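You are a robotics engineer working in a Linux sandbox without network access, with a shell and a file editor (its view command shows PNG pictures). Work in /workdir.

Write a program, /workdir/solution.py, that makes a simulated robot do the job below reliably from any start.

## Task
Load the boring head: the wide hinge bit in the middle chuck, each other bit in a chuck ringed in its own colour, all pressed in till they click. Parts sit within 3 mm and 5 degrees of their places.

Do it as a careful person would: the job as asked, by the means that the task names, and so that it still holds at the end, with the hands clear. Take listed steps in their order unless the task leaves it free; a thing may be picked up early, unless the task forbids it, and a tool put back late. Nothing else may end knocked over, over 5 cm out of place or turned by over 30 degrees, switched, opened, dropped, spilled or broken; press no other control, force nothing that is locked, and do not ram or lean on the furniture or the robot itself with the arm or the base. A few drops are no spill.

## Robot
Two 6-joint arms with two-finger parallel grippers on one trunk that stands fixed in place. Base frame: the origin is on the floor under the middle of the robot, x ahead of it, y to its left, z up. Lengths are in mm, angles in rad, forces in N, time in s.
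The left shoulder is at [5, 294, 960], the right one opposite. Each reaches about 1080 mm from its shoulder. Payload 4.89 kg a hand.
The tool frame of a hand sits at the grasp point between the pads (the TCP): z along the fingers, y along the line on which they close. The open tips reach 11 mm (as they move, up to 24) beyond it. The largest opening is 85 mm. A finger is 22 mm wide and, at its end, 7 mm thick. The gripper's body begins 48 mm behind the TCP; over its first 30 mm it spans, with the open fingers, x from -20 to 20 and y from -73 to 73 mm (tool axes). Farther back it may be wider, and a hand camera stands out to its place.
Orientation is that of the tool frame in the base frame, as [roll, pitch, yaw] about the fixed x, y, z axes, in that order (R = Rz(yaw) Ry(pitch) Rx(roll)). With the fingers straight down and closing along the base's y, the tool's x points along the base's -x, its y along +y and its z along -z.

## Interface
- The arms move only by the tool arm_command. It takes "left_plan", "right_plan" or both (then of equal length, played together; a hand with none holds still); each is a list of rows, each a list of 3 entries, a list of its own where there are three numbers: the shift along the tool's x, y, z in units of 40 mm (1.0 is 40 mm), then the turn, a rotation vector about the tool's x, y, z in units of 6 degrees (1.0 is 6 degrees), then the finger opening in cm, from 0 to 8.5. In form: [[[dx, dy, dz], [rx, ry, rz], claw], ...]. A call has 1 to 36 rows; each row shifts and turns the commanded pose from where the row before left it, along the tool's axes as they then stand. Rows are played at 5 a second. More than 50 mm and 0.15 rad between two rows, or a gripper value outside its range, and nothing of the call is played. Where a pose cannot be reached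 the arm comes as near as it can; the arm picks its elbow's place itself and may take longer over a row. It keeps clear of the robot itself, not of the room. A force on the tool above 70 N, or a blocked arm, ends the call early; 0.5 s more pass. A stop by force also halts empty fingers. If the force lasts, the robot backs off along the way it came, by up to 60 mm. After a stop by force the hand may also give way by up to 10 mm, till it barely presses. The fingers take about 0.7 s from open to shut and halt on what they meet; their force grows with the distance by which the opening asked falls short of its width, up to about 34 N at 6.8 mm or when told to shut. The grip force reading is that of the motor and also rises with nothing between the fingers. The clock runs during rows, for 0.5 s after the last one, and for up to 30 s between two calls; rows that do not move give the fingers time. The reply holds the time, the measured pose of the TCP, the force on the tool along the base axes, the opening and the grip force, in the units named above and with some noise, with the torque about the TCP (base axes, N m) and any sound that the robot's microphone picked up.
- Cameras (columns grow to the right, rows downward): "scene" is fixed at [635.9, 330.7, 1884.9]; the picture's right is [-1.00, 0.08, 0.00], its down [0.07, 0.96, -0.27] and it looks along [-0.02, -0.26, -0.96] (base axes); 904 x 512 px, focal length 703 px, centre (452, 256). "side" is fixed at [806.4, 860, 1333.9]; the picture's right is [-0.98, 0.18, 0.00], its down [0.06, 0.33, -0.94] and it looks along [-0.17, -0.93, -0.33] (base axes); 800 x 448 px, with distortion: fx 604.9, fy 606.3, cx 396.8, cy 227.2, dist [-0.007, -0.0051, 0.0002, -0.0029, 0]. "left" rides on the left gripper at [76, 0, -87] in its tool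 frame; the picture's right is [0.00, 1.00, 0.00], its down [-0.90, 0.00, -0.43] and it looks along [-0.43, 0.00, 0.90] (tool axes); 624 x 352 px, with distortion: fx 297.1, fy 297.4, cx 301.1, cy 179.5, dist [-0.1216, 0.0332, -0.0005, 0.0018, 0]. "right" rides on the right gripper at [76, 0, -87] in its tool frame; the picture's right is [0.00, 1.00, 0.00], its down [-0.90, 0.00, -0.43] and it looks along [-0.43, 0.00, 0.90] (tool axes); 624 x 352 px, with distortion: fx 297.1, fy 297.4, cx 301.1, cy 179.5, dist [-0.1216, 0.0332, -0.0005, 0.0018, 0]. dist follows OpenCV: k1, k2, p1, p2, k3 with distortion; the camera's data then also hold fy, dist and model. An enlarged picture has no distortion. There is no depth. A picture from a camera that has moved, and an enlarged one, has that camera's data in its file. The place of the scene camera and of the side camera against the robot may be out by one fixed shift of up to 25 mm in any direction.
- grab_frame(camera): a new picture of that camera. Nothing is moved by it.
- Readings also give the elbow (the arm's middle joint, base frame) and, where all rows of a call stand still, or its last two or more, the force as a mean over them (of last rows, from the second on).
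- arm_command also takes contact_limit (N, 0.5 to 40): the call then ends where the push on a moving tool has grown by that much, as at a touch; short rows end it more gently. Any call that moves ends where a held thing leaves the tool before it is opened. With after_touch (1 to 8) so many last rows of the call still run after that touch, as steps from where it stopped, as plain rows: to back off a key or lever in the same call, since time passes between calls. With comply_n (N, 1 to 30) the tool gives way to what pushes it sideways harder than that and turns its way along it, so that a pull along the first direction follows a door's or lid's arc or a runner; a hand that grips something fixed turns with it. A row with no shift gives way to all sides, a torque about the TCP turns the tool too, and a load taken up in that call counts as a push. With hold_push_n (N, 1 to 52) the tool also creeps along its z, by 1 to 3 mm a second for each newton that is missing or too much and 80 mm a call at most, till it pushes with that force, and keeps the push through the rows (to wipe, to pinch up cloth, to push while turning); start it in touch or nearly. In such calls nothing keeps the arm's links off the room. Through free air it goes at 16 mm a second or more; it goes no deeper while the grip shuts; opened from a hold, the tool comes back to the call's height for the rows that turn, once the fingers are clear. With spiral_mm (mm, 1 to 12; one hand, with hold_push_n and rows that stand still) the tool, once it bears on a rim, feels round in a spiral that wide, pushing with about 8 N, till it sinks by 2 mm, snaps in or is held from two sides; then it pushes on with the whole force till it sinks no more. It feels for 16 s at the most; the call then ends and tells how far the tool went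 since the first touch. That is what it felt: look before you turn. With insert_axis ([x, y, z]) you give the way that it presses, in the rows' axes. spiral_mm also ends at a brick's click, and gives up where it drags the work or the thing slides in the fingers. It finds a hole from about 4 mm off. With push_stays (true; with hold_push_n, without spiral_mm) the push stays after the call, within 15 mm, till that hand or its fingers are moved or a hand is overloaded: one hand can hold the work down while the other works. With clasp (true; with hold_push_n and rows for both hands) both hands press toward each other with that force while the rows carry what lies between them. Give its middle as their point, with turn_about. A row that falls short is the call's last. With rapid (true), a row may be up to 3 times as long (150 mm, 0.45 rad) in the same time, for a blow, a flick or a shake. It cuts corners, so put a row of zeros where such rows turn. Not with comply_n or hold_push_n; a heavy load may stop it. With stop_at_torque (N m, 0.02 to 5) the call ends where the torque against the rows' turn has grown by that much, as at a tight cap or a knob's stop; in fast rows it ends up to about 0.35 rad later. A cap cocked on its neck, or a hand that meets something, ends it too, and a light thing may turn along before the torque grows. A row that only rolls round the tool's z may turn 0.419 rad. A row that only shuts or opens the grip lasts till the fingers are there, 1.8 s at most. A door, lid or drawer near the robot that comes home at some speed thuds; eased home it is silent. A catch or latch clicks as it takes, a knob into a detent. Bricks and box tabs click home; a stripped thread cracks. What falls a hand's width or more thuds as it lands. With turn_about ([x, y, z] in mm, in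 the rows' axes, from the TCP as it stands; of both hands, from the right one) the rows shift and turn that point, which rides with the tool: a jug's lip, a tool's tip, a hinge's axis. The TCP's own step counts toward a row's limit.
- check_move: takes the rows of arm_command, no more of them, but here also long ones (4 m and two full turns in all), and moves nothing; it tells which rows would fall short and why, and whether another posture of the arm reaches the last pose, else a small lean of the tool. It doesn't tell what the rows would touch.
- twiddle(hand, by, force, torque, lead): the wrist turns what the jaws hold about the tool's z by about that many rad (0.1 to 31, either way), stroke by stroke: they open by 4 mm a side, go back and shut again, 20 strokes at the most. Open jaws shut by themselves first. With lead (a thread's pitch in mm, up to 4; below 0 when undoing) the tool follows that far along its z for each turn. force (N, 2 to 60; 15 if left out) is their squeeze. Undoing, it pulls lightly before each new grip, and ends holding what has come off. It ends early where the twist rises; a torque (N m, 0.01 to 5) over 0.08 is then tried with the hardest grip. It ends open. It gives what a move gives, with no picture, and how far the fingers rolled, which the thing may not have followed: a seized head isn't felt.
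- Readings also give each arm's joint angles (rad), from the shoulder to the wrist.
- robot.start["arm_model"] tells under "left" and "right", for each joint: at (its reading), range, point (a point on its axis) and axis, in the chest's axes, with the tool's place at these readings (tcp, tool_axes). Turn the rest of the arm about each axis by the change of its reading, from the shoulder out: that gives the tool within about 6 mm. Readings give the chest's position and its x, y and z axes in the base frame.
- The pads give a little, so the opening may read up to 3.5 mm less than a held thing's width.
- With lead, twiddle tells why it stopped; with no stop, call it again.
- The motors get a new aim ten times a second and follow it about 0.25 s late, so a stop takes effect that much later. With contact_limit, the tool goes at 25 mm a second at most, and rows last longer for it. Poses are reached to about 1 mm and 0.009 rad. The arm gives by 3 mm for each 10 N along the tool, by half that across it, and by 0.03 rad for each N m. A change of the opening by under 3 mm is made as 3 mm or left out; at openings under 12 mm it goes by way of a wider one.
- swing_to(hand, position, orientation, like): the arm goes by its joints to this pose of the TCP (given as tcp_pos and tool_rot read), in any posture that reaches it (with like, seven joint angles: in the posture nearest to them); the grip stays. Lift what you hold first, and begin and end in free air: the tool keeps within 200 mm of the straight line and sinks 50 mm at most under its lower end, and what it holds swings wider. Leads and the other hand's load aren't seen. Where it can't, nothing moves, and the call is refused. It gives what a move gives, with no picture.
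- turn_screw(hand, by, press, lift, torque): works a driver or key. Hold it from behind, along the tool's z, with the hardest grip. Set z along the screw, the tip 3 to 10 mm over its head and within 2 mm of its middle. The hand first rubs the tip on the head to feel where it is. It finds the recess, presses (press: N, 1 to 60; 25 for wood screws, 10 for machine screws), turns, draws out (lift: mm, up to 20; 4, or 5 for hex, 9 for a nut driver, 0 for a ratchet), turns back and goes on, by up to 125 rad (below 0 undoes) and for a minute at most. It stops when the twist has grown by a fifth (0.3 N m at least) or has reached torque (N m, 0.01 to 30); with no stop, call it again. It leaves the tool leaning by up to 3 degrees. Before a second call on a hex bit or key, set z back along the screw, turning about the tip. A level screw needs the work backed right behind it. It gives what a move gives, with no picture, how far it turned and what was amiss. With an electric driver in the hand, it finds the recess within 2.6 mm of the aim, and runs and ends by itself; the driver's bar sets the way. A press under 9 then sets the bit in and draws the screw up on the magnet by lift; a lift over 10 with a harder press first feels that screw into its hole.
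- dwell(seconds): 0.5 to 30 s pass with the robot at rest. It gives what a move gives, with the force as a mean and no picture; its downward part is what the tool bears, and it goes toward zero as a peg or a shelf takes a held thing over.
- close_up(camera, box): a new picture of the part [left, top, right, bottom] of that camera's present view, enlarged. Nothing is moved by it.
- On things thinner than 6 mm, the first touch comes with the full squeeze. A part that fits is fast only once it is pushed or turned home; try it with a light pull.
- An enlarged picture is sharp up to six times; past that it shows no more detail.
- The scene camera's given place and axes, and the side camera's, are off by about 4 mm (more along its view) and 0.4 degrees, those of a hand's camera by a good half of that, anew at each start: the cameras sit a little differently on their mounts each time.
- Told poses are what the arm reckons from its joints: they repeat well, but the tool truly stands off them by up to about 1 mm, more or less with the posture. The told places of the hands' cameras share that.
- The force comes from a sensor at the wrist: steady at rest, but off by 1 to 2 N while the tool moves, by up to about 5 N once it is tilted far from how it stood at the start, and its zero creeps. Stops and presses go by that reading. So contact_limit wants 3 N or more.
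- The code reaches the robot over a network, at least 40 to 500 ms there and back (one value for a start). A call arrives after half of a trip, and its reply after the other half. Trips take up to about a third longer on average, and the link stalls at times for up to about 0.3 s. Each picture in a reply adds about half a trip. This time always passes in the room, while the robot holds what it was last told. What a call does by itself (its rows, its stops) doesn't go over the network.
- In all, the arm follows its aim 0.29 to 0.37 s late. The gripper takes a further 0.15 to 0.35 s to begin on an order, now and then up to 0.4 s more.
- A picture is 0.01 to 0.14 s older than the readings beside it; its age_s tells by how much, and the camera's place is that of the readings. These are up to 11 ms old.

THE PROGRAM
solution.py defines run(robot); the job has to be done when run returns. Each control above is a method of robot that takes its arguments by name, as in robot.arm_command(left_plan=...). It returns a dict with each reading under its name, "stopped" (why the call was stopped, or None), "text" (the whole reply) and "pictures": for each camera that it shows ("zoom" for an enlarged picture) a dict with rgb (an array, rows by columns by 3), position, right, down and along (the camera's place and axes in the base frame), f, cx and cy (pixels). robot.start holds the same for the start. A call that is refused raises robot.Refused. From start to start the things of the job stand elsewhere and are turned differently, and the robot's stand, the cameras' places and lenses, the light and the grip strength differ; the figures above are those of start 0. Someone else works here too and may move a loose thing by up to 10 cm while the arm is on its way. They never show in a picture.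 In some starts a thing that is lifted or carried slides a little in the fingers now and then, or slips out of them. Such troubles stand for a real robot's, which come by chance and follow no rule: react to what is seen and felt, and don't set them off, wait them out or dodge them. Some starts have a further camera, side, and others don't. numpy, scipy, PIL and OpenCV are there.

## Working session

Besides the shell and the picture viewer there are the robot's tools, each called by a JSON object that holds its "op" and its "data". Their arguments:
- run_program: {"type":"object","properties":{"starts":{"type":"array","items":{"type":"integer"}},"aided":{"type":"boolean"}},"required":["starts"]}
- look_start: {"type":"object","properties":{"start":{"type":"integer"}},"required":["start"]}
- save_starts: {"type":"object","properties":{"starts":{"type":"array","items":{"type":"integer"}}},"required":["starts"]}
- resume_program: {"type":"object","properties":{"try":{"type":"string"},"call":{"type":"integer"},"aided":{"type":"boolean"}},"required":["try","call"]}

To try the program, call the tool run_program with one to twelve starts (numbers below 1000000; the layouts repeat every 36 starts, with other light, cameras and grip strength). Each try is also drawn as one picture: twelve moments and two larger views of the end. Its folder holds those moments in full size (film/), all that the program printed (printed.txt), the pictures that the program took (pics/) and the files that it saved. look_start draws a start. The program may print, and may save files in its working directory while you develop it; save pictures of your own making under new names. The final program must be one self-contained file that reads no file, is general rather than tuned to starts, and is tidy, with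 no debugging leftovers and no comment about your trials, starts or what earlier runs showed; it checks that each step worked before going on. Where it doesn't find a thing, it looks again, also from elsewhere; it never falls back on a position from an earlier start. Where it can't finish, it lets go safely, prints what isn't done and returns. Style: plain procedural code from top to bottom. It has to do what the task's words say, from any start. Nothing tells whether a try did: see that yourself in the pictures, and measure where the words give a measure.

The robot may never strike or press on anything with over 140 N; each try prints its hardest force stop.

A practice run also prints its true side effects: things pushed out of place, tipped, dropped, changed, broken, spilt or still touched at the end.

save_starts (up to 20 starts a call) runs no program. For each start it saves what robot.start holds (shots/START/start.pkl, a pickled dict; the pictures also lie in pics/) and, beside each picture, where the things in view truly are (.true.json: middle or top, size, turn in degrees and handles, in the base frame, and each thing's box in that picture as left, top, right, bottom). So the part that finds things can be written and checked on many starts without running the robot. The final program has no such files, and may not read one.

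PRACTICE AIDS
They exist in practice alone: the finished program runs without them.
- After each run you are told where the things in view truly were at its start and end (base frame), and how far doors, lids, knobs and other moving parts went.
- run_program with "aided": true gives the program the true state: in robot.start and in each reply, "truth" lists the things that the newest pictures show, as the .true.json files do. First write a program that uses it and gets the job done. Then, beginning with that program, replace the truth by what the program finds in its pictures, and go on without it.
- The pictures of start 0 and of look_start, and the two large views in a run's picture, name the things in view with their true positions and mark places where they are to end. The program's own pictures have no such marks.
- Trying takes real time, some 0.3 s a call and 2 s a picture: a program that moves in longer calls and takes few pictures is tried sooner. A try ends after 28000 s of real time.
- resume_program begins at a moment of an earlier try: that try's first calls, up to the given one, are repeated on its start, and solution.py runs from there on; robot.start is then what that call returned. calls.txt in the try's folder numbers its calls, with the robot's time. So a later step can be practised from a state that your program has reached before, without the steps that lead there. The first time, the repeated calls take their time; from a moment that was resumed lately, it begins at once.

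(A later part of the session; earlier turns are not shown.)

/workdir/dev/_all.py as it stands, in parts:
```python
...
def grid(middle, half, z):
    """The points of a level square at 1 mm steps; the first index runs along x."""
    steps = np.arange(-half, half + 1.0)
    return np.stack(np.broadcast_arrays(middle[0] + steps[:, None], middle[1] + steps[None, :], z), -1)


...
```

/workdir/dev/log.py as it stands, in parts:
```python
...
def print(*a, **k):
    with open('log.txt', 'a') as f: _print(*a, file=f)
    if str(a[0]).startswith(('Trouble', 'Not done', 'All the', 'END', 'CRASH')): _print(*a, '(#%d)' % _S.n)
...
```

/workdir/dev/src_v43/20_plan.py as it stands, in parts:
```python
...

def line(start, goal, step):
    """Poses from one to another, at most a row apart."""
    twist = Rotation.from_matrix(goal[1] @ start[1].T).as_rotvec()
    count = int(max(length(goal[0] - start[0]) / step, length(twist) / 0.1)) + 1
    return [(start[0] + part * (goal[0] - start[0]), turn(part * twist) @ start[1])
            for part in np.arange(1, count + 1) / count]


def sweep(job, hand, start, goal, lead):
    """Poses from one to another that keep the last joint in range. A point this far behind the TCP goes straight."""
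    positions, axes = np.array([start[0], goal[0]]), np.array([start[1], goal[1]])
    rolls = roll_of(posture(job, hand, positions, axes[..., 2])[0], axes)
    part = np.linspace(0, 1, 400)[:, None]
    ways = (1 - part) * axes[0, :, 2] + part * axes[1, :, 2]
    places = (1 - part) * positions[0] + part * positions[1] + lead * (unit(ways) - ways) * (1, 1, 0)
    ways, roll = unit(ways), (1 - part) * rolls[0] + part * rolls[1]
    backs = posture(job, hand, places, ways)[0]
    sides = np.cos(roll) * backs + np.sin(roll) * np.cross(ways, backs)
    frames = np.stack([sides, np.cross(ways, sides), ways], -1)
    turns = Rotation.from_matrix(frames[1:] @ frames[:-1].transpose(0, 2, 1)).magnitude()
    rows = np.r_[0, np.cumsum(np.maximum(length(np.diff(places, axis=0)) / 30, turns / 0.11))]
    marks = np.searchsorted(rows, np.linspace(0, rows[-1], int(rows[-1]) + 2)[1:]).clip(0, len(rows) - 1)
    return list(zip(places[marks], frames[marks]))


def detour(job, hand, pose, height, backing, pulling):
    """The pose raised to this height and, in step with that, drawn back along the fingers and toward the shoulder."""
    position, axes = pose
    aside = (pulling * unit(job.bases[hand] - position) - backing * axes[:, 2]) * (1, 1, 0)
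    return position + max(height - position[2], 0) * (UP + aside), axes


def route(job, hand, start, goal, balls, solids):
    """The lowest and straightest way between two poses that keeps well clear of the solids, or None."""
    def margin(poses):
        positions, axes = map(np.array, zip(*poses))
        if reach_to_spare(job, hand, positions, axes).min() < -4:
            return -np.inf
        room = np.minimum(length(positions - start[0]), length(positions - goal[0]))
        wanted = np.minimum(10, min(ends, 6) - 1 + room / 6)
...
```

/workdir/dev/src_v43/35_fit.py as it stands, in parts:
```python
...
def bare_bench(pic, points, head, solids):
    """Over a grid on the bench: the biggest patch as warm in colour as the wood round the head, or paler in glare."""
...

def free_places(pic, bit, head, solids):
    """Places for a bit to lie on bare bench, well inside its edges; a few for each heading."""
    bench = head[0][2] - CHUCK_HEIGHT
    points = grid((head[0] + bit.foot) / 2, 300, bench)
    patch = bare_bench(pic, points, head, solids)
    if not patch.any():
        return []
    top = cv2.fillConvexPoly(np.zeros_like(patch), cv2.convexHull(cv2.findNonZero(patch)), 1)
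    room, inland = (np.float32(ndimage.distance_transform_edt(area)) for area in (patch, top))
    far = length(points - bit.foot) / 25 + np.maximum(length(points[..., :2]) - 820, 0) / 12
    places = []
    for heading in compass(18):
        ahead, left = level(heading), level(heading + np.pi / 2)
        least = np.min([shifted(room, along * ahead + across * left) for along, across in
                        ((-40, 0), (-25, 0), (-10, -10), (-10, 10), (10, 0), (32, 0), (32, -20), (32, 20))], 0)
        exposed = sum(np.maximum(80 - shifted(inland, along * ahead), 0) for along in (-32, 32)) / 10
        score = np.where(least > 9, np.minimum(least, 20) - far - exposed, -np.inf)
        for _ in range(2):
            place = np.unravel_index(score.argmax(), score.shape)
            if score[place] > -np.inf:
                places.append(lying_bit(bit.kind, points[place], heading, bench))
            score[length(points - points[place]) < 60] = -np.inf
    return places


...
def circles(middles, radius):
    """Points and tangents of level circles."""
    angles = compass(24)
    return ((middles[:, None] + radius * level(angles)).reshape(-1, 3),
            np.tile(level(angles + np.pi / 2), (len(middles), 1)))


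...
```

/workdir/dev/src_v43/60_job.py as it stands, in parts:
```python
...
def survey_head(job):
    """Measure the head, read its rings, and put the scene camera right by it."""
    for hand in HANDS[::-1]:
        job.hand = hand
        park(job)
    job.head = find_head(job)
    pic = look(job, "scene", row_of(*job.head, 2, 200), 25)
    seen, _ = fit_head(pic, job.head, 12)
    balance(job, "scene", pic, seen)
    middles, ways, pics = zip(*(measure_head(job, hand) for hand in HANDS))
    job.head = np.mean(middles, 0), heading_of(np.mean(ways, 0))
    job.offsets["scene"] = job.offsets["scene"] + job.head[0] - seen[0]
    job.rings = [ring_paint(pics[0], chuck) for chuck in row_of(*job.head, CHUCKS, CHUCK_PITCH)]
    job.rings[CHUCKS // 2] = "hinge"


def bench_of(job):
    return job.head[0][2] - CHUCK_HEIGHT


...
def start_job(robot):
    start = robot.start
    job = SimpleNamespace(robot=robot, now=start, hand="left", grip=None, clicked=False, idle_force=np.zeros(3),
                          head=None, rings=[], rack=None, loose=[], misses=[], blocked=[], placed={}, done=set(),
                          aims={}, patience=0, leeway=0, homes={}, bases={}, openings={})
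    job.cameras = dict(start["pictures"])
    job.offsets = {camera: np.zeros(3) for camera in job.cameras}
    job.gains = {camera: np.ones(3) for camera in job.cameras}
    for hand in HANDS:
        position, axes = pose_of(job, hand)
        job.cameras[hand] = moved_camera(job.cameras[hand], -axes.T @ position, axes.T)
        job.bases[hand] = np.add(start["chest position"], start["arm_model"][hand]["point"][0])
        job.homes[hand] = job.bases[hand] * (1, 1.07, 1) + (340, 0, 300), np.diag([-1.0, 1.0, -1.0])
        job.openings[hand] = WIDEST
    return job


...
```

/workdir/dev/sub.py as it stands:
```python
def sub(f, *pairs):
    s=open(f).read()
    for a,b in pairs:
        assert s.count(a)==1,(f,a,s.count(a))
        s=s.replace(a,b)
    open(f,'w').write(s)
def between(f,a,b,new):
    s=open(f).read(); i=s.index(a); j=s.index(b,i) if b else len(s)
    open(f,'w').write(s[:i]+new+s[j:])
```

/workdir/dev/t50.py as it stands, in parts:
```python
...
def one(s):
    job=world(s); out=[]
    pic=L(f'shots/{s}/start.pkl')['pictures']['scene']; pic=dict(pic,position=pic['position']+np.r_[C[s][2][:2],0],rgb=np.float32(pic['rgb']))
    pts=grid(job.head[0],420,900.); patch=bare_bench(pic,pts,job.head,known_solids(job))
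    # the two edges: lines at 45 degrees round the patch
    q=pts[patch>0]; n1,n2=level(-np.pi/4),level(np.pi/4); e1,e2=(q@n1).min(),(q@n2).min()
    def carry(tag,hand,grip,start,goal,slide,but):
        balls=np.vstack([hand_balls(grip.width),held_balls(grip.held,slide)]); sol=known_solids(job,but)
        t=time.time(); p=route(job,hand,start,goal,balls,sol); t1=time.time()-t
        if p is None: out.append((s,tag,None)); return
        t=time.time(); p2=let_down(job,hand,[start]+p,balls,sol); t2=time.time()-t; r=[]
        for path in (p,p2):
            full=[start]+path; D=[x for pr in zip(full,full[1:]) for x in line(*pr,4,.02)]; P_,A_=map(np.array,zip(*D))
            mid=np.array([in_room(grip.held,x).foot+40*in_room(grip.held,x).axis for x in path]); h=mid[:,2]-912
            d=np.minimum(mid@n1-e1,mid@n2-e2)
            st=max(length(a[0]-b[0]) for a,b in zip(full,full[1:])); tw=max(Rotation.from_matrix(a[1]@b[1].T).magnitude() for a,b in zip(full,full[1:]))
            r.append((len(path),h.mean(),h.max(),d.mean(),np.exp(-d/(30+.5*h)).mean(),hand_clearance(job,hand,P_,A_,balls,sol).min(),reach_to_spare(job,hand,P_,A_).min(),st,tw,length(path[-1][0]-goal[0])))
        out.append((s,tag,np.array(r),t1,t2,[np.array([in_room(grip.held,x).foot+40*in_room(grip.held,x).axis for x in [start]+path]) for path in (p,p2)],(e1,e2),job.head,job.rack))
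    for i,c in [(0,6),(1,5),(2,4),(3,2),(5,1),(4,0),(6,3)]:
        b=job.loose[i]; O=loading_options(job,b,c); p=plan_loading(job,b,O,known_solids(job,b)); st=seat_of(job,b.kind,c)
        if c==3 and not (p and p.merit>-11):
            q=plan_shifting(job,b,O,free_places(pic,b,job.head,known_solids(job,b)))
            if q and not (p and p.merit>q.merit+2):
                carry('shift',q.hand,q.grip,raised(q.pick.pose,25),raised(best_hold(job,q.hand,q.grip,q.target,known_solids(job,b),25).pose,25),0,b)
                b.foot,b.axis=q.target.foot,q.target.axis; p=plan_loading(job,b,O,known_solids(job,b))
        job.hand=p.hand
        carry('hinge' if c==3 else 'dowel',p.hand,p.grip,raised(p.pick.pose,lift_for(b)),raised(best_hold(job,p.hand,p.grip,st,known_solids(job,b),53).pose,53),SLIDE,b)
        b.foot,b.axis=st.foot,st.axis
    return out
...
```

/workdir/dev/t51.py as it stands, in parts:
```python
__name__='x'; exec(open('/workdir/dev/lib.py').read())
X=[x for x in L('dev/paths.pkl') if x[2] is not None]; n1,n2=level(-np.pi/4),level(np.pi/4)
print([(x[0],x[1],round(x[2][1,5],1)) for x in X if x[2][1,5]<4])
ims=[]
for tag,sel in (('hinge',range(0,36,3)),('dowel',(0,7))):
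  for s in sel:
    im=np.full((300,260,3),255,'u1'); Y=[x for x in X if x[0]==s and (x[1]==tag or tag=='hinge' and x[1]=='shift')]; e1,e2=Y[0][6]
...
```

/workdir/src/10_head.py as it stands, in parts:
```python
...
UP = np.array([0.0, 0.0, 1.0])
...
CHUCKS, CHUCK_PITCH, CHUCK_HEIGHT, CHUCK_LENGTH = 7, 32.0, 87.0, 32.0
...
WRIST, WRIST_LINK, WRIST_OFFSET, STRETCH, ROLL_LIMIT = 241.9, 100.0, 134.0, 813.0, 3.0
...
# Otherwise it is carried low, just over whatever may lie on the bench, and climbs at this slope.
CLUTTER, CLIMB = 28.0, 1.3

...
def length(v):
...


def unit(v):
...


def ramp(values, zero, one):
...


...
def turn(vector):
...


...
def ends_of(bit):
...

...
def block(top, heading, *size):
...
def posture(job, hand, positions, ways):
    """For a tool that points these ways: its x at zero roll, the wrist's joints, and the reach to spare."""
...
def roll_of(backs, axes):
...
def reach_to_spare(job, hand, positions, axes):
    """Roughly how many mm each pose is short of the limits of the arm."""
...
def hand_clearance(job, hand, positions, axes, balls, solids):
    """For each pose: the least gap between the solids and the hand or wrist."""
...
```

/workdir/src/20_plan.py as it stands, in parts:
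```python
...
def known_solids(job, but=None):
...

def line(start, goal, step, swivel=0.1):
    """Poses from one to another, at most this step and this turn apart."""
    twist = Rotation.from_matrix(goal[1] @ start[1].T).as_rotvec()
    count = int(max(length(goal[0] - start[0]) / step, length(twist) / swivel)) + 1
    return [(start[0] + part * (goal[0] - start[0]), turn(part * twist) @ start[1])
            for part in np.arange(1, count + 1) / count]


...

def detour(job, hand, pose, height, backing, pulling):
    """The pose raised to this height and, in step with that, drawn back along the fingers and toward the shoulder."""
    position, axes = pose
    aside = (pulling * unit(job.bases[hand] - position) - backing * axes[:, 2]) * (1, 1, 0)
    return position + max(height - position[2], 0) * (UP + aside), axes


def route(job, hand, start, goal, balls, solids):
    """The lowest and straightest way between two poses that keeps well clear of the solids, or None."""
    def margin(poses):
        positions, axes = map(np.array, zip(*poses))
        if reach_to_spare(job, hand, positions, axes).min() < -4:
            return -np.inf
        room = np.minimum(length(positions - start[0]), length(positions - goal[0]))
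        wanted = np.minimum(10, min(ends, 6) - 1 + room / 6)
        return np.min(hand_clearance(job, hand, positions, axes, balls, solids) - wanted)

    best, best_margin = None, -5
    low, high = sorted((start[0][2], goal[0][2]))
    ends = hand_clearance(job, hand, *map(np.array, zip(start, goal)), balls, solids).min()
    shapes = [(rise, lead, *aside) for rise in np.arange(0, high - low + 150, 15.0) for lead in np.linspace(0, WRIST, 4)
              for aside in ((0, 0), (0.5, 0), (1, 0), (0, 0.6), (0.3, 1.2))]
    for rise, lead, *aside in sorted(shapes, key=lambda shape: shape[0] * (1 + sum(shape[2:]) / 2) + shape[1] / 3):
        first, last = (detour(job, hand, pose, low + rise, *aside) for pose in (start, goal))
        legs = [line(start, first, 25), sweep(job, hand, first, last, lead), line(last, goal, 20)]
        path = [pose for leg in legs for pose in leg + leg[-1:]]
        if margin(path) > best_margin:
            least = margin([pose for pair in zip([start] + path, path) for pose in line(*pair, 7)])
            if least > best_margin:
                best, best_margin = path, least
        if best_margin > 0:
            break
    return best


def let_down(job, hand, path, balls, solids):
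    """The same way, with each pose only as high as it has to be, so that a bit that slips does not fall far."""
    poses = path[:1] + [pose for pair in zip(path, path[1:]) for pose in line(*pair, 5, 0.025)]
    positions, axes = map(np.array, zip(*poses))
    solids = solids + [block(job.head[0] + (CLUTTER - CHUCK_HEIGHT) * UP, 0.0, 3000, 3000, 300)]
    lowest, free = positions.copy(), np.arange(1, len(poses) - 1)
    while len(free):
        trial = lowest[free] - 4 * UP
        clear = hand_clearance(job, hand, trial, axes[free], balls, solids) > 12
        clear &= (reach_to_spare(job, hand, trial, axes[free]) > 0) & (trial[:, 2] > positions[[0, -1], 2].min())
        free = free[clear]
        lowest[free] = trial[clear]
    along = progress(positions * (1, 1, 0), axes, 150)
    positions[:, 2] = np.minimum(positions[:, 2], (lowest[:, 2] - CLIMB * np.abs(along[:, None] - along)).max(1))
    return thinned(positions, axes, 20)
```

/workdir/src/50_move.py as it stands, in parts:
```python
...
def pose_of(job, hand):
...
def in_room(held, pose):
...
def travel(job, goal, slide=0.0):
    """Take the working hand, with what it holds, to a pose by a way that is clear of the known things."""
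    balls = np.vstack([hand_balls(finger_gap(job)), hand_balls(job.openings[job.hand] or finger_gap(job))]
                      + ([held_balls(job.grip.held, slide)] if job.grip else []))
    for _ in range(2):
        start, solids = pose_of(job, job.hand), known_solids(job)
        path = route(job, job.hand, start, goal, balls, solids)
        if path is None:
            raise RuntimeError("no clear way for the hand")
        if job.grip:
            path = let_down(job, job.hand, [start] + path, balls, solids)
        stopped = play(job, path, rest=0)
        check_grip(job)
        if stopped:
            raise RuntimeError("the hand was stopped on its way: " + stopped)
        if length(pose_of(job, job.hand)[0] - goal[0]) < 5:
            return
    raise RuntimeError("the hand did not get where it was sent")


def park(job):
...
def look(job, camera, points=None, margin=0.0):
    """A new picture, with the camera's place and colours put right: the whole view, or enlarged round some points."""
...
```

```bash
cd /workdir && python3 - <<'E'
exec(open('dev/sub.py').read())
between('src/20_plan.py','def line(start','def detour(','''def line(start, goal, step):
    """Poses from one to another, at most a row apart."""
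    twist = Rotation.from_matrix(goal[1] @ start[1].T).as_rotvec()
    count = int(max(length(goal[0] - start[0]) / step, length(twist) / 0.1)) + 1
    return [(start[0] + part * (goal[0] - start[0]), turn(part * twist) @ start[1])
            for part in np.arange(1, count + 1) / count]


def progress(positions, axes, lever):
    """How far each of these poses is along the way; a turn counts as its arc at this radius."""
    turns = Rotation.from_matrix(axes[1:] @ axes[:-1].transpose(0, 2, 1)).magnitude()
    return np.r_[0, np.cumsum(np.maximum(length(np.diff(positions, axis=0)), lever * turns))]


def thinned(positions, axes, step, swivel=0.11):
    """Of closely spaced poses, those after the first that lie this step or this turn apart."""
    rows = progress(positions, axes, step / swivel) / step
    marks = np.searchsorted(rows, np.linspace(0, rows[-1], int(rows[-1]) + 2)[1:-1])
    return [(positions[mark], axes[mark]) for mark in [*marks, -1]]


def sweep(job, hand, start, goal, lead, bow=0.0):
    """Closely spaced poses from one to another that keep the last joint within its range.

    A point that lies the lead behind the TCP goes straight, or bows this far out to the left.
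    """
    positions, axes = np.array([start[0], goal[0]]), np.array([start[1], goal[1]])
    rolls = roll_of(posture(job, hand, positions, axes[..., 2])[0], axes)
    part = np.linspace(0, 1, 400)[:, None]
    ways = (1 - part) * axes[0, :, 2] + part * axes[1, :, 2]
    places = (1 - part) * positions[0] + part * positions[1] + lead * (unit(ways) - ways) * (1, 1, 0)
    places += bow * np.sin(np.pi * part) * np.cross(UP, unit(positions[1] - positions[0]))
    ways, roll = unit(ways), (1 - part) * rolls[0] + part * rolls[1]
    backs = posture(job, hand, places, ways)[0]
    sides = np.cos(roll) * backs + np.sin(roll) * np.cross(ways, backs)
    return places, np.stack([sides, np.cross(ways, sides), ways], -1)


''')
sub('src/20_plan.py',('sweep(job, hand, first, last, lead), line','thinned(*sweep(job, hand, first, last, lead), 30), line'))
between('src/20_plan.py','def let_down(',None,'''def drop_risk(job, path):
    """Roughly how likely the held bit is to leave the bench if it slips, summed over these poses."""
    middles = np.array([ends_of(in_room(job.grip.held, pose)).mean(0) for pose in path])
    inland = np.array([cv2.pointPolygonTest(job.outline, (x, y), True) for x, y, _ in middles])
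    return np.sum(0.04 + ramp(inland, 60 + 1.2 * np.maximum(middles[:, 2] - bench_of(job), 0), -30) ** 2)


def low_route(job, hand, start, goal, balls, solids):
    """The safest way for a held bit, or None: inside the bench's edges, and only as high as it has to be."""
    solids = solids + [block(np.array([0, 0, bench_of(job) + CLUTTER]), 0.0, 3000, 3000, 300)]
    paths = []
    for lead, bow in [(lead, bow) for lead in (0, WRIST / 2) for bow in range(-120, 121, 30)]:
        positions, axes = map(np.array, zip(start, *thinned(*sweep(job, hand, start, goal, lead, bow), 6, 0.025)))
        positions[1:-1, 2] = min(start[0][2], goal[0][2])
        low = np.arange(len(positions))
        while len(low):
            low = low[hand_clearance(job, hand, positions[low], axes[low], balls, solids) < 10]
            positions[low, 2] += 4
        along = progress(positions * (1, 1, 0), axes, 150)
        positions[:, 2] = (positions[:, 2] - CLIMB * np.abs(along[:, None] - along)).max(1)
        if reach_to_spare(job, hand, positions, axes).min() > -4:
            first, last = (positions[0], axes[0]), (positions[-1], axes[-1])
            paths.append(line(start, first, 20) + thinned(positions, axes, 20) + [last] + line(last, goal, 20) + [goal])
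    return min(paths, key=lambda path: drop_risk(job, path), default=None)
''')
sub('src/10_head.py',('CLUTTER, CLIMB = 28.0, 1.3','CLUTTER, CLIMB = 30.0, 1.3'))
sub('src/50_move.py',('''        start, solids = pose_of(job, job.hand), known_solids(job)
        path = route(job, job.hand, start, goal, balls, solids)
        if path is None:
            raise RuntimeError("no clear way for the hand")
        if job.grip:
            path = let_down(job, job.hand, [start] + path, balls, solids)
''','''        trip = job, job.hand, pose_of(job, job.hand), goal, balls, known_solids(job)
        path = job.grip and low_route(*trip) or route(*trip)
        if path is None:
            raise RuntimeError("no clear way for the hand")
'''))
sub('src/35_fit.py',('''def free_places(''','''def bench_outline(pic, head, solids):
    """The corners of the bench's top, as far as it is seen round the head."""
    points = grid(head[0], 400, head[0][2] - CHUCK_HEIGHT)
    seen = np.vstack([points[bare_bench(pic, points, head, solids) > 0], circles(head[0][None], 120)[0]])
    return cv2.convexHull(np.float32(seen[:, :2]))


def free_places('''))
sub('src/60_job.py',('''    job.rings[CHUCKS // 2] = "hinge"
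''','''    job.rings[CHUCKS // 2] = "hinge"
    park(job)
    job.outline = bench_outline(look(job, "scene"), job.head, known_solids(job))
'''),('"""Measure the head, read its rings, and put the scene camera right by it."""','"""Measure the head, read its rings, put the scene camera right by it, and see where the bench ends."""'),
('head=None, rings=[], rack=None, loose=[], misses=[], blocked=[], placed={}, done=set(),\n                          aims={},','head=None, rings=[], outline=None, rack=None, loose=[], misses=[], blocked=[], placed={},\n                          done=set(), aims={},'))
sub('dev/t50.py',("t=time.time(); p2=let_down(job,hand,[start]+p,balls,sol); t2=time.time()-t; r=[]","t=time.time(); job.grip=grip; p2=low_route(job,hand,start,goal,balls,sol); t2=time.time()-t; r=[]\n        if p2 is None: print('no low route',s,tag); p2=p"),
("    # the two edges","    job.outline=bench_outline(pic,job.head,known_solids(job))\n    # the two edges"),
("np.exp(-d/(30+.5*h)).mean()","drop_risk(job,path)/len(path)-.04"))
E
time python3 dev/t50.py; python3 dev/t51.py
```

```text
[(0, 'shift', np.float64(2.6)), (4, 'hinge', np.float64(-3.3)), (5, 'hinge', np.float64(-2.1)), (7, 'shift', np.float64(-0.1)), (9, 'shift', np.float64(2.2)), (10, 'hinge', np.float64(-6.6)), (20, 'shift', np.float64(1.7)), (23, 'hinge', np.float64(-6.8)), (31, 'shift', np.float64(2.7)), (31, 'hinge', np.float64(-1.0)), (33, 'shift', np.float64(3.0)), (34, 'hinge', np.float64(1.9))]multiprocessing.pool.RemoteTraceback: 
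"""
Traceback (most recent call last):
  File "/workdir/dev/t50.py", line 30, in one
    carry('hinge' if c==3 else 'dowel',p.hand,p.grip,raised(p.pick.pose,lift_for(b)),raised(best_hold(job,p.hand,p.grip,st,known_solids(job,b),53).pose,53),SLIDE,b)
    ~~~~~^^^^^^^^^^^^^^^^^^^^^^^^^^^^^^^^^^^^^^^^^^^^^^^^^^^^^^^^^^^^^^^^^^^^^^^^^^^^^^^^^^^^^^^^^^^^^^^^^^^^^^^^^^^^^^^^^^^^^^^^^^^^^^^^^^^^^^^^^^^^^^^^^^^^^^^^^^^
  File "/workdir/dev/t50.py", line 16, in carry
    full=[start]+path; D=[x for pr in zip(full,full[1:]) for x in line(*pr,4,.02)]; P_,A_=map(np.array,zip(*D))
                                                                  ~~~~^^^^^^^^^^^
TypeError: line() takes 3 positional arguments but 4 were given
"""

The above exception was the direct cause of the following exception:

Traceback (most recent call last):
  File "/workdir/dev/t50.py", line 35, in <module>
    with Pool(2) as p: X=sum(p.map(one,range(36)),[])
                             ~~~~~^^^^^^^^^^^^^^^
TypeError: line() takes 3 positional arguments but 4 were given

real	0m5.039s
user	0m9.145s
sys	0m0.386s
```

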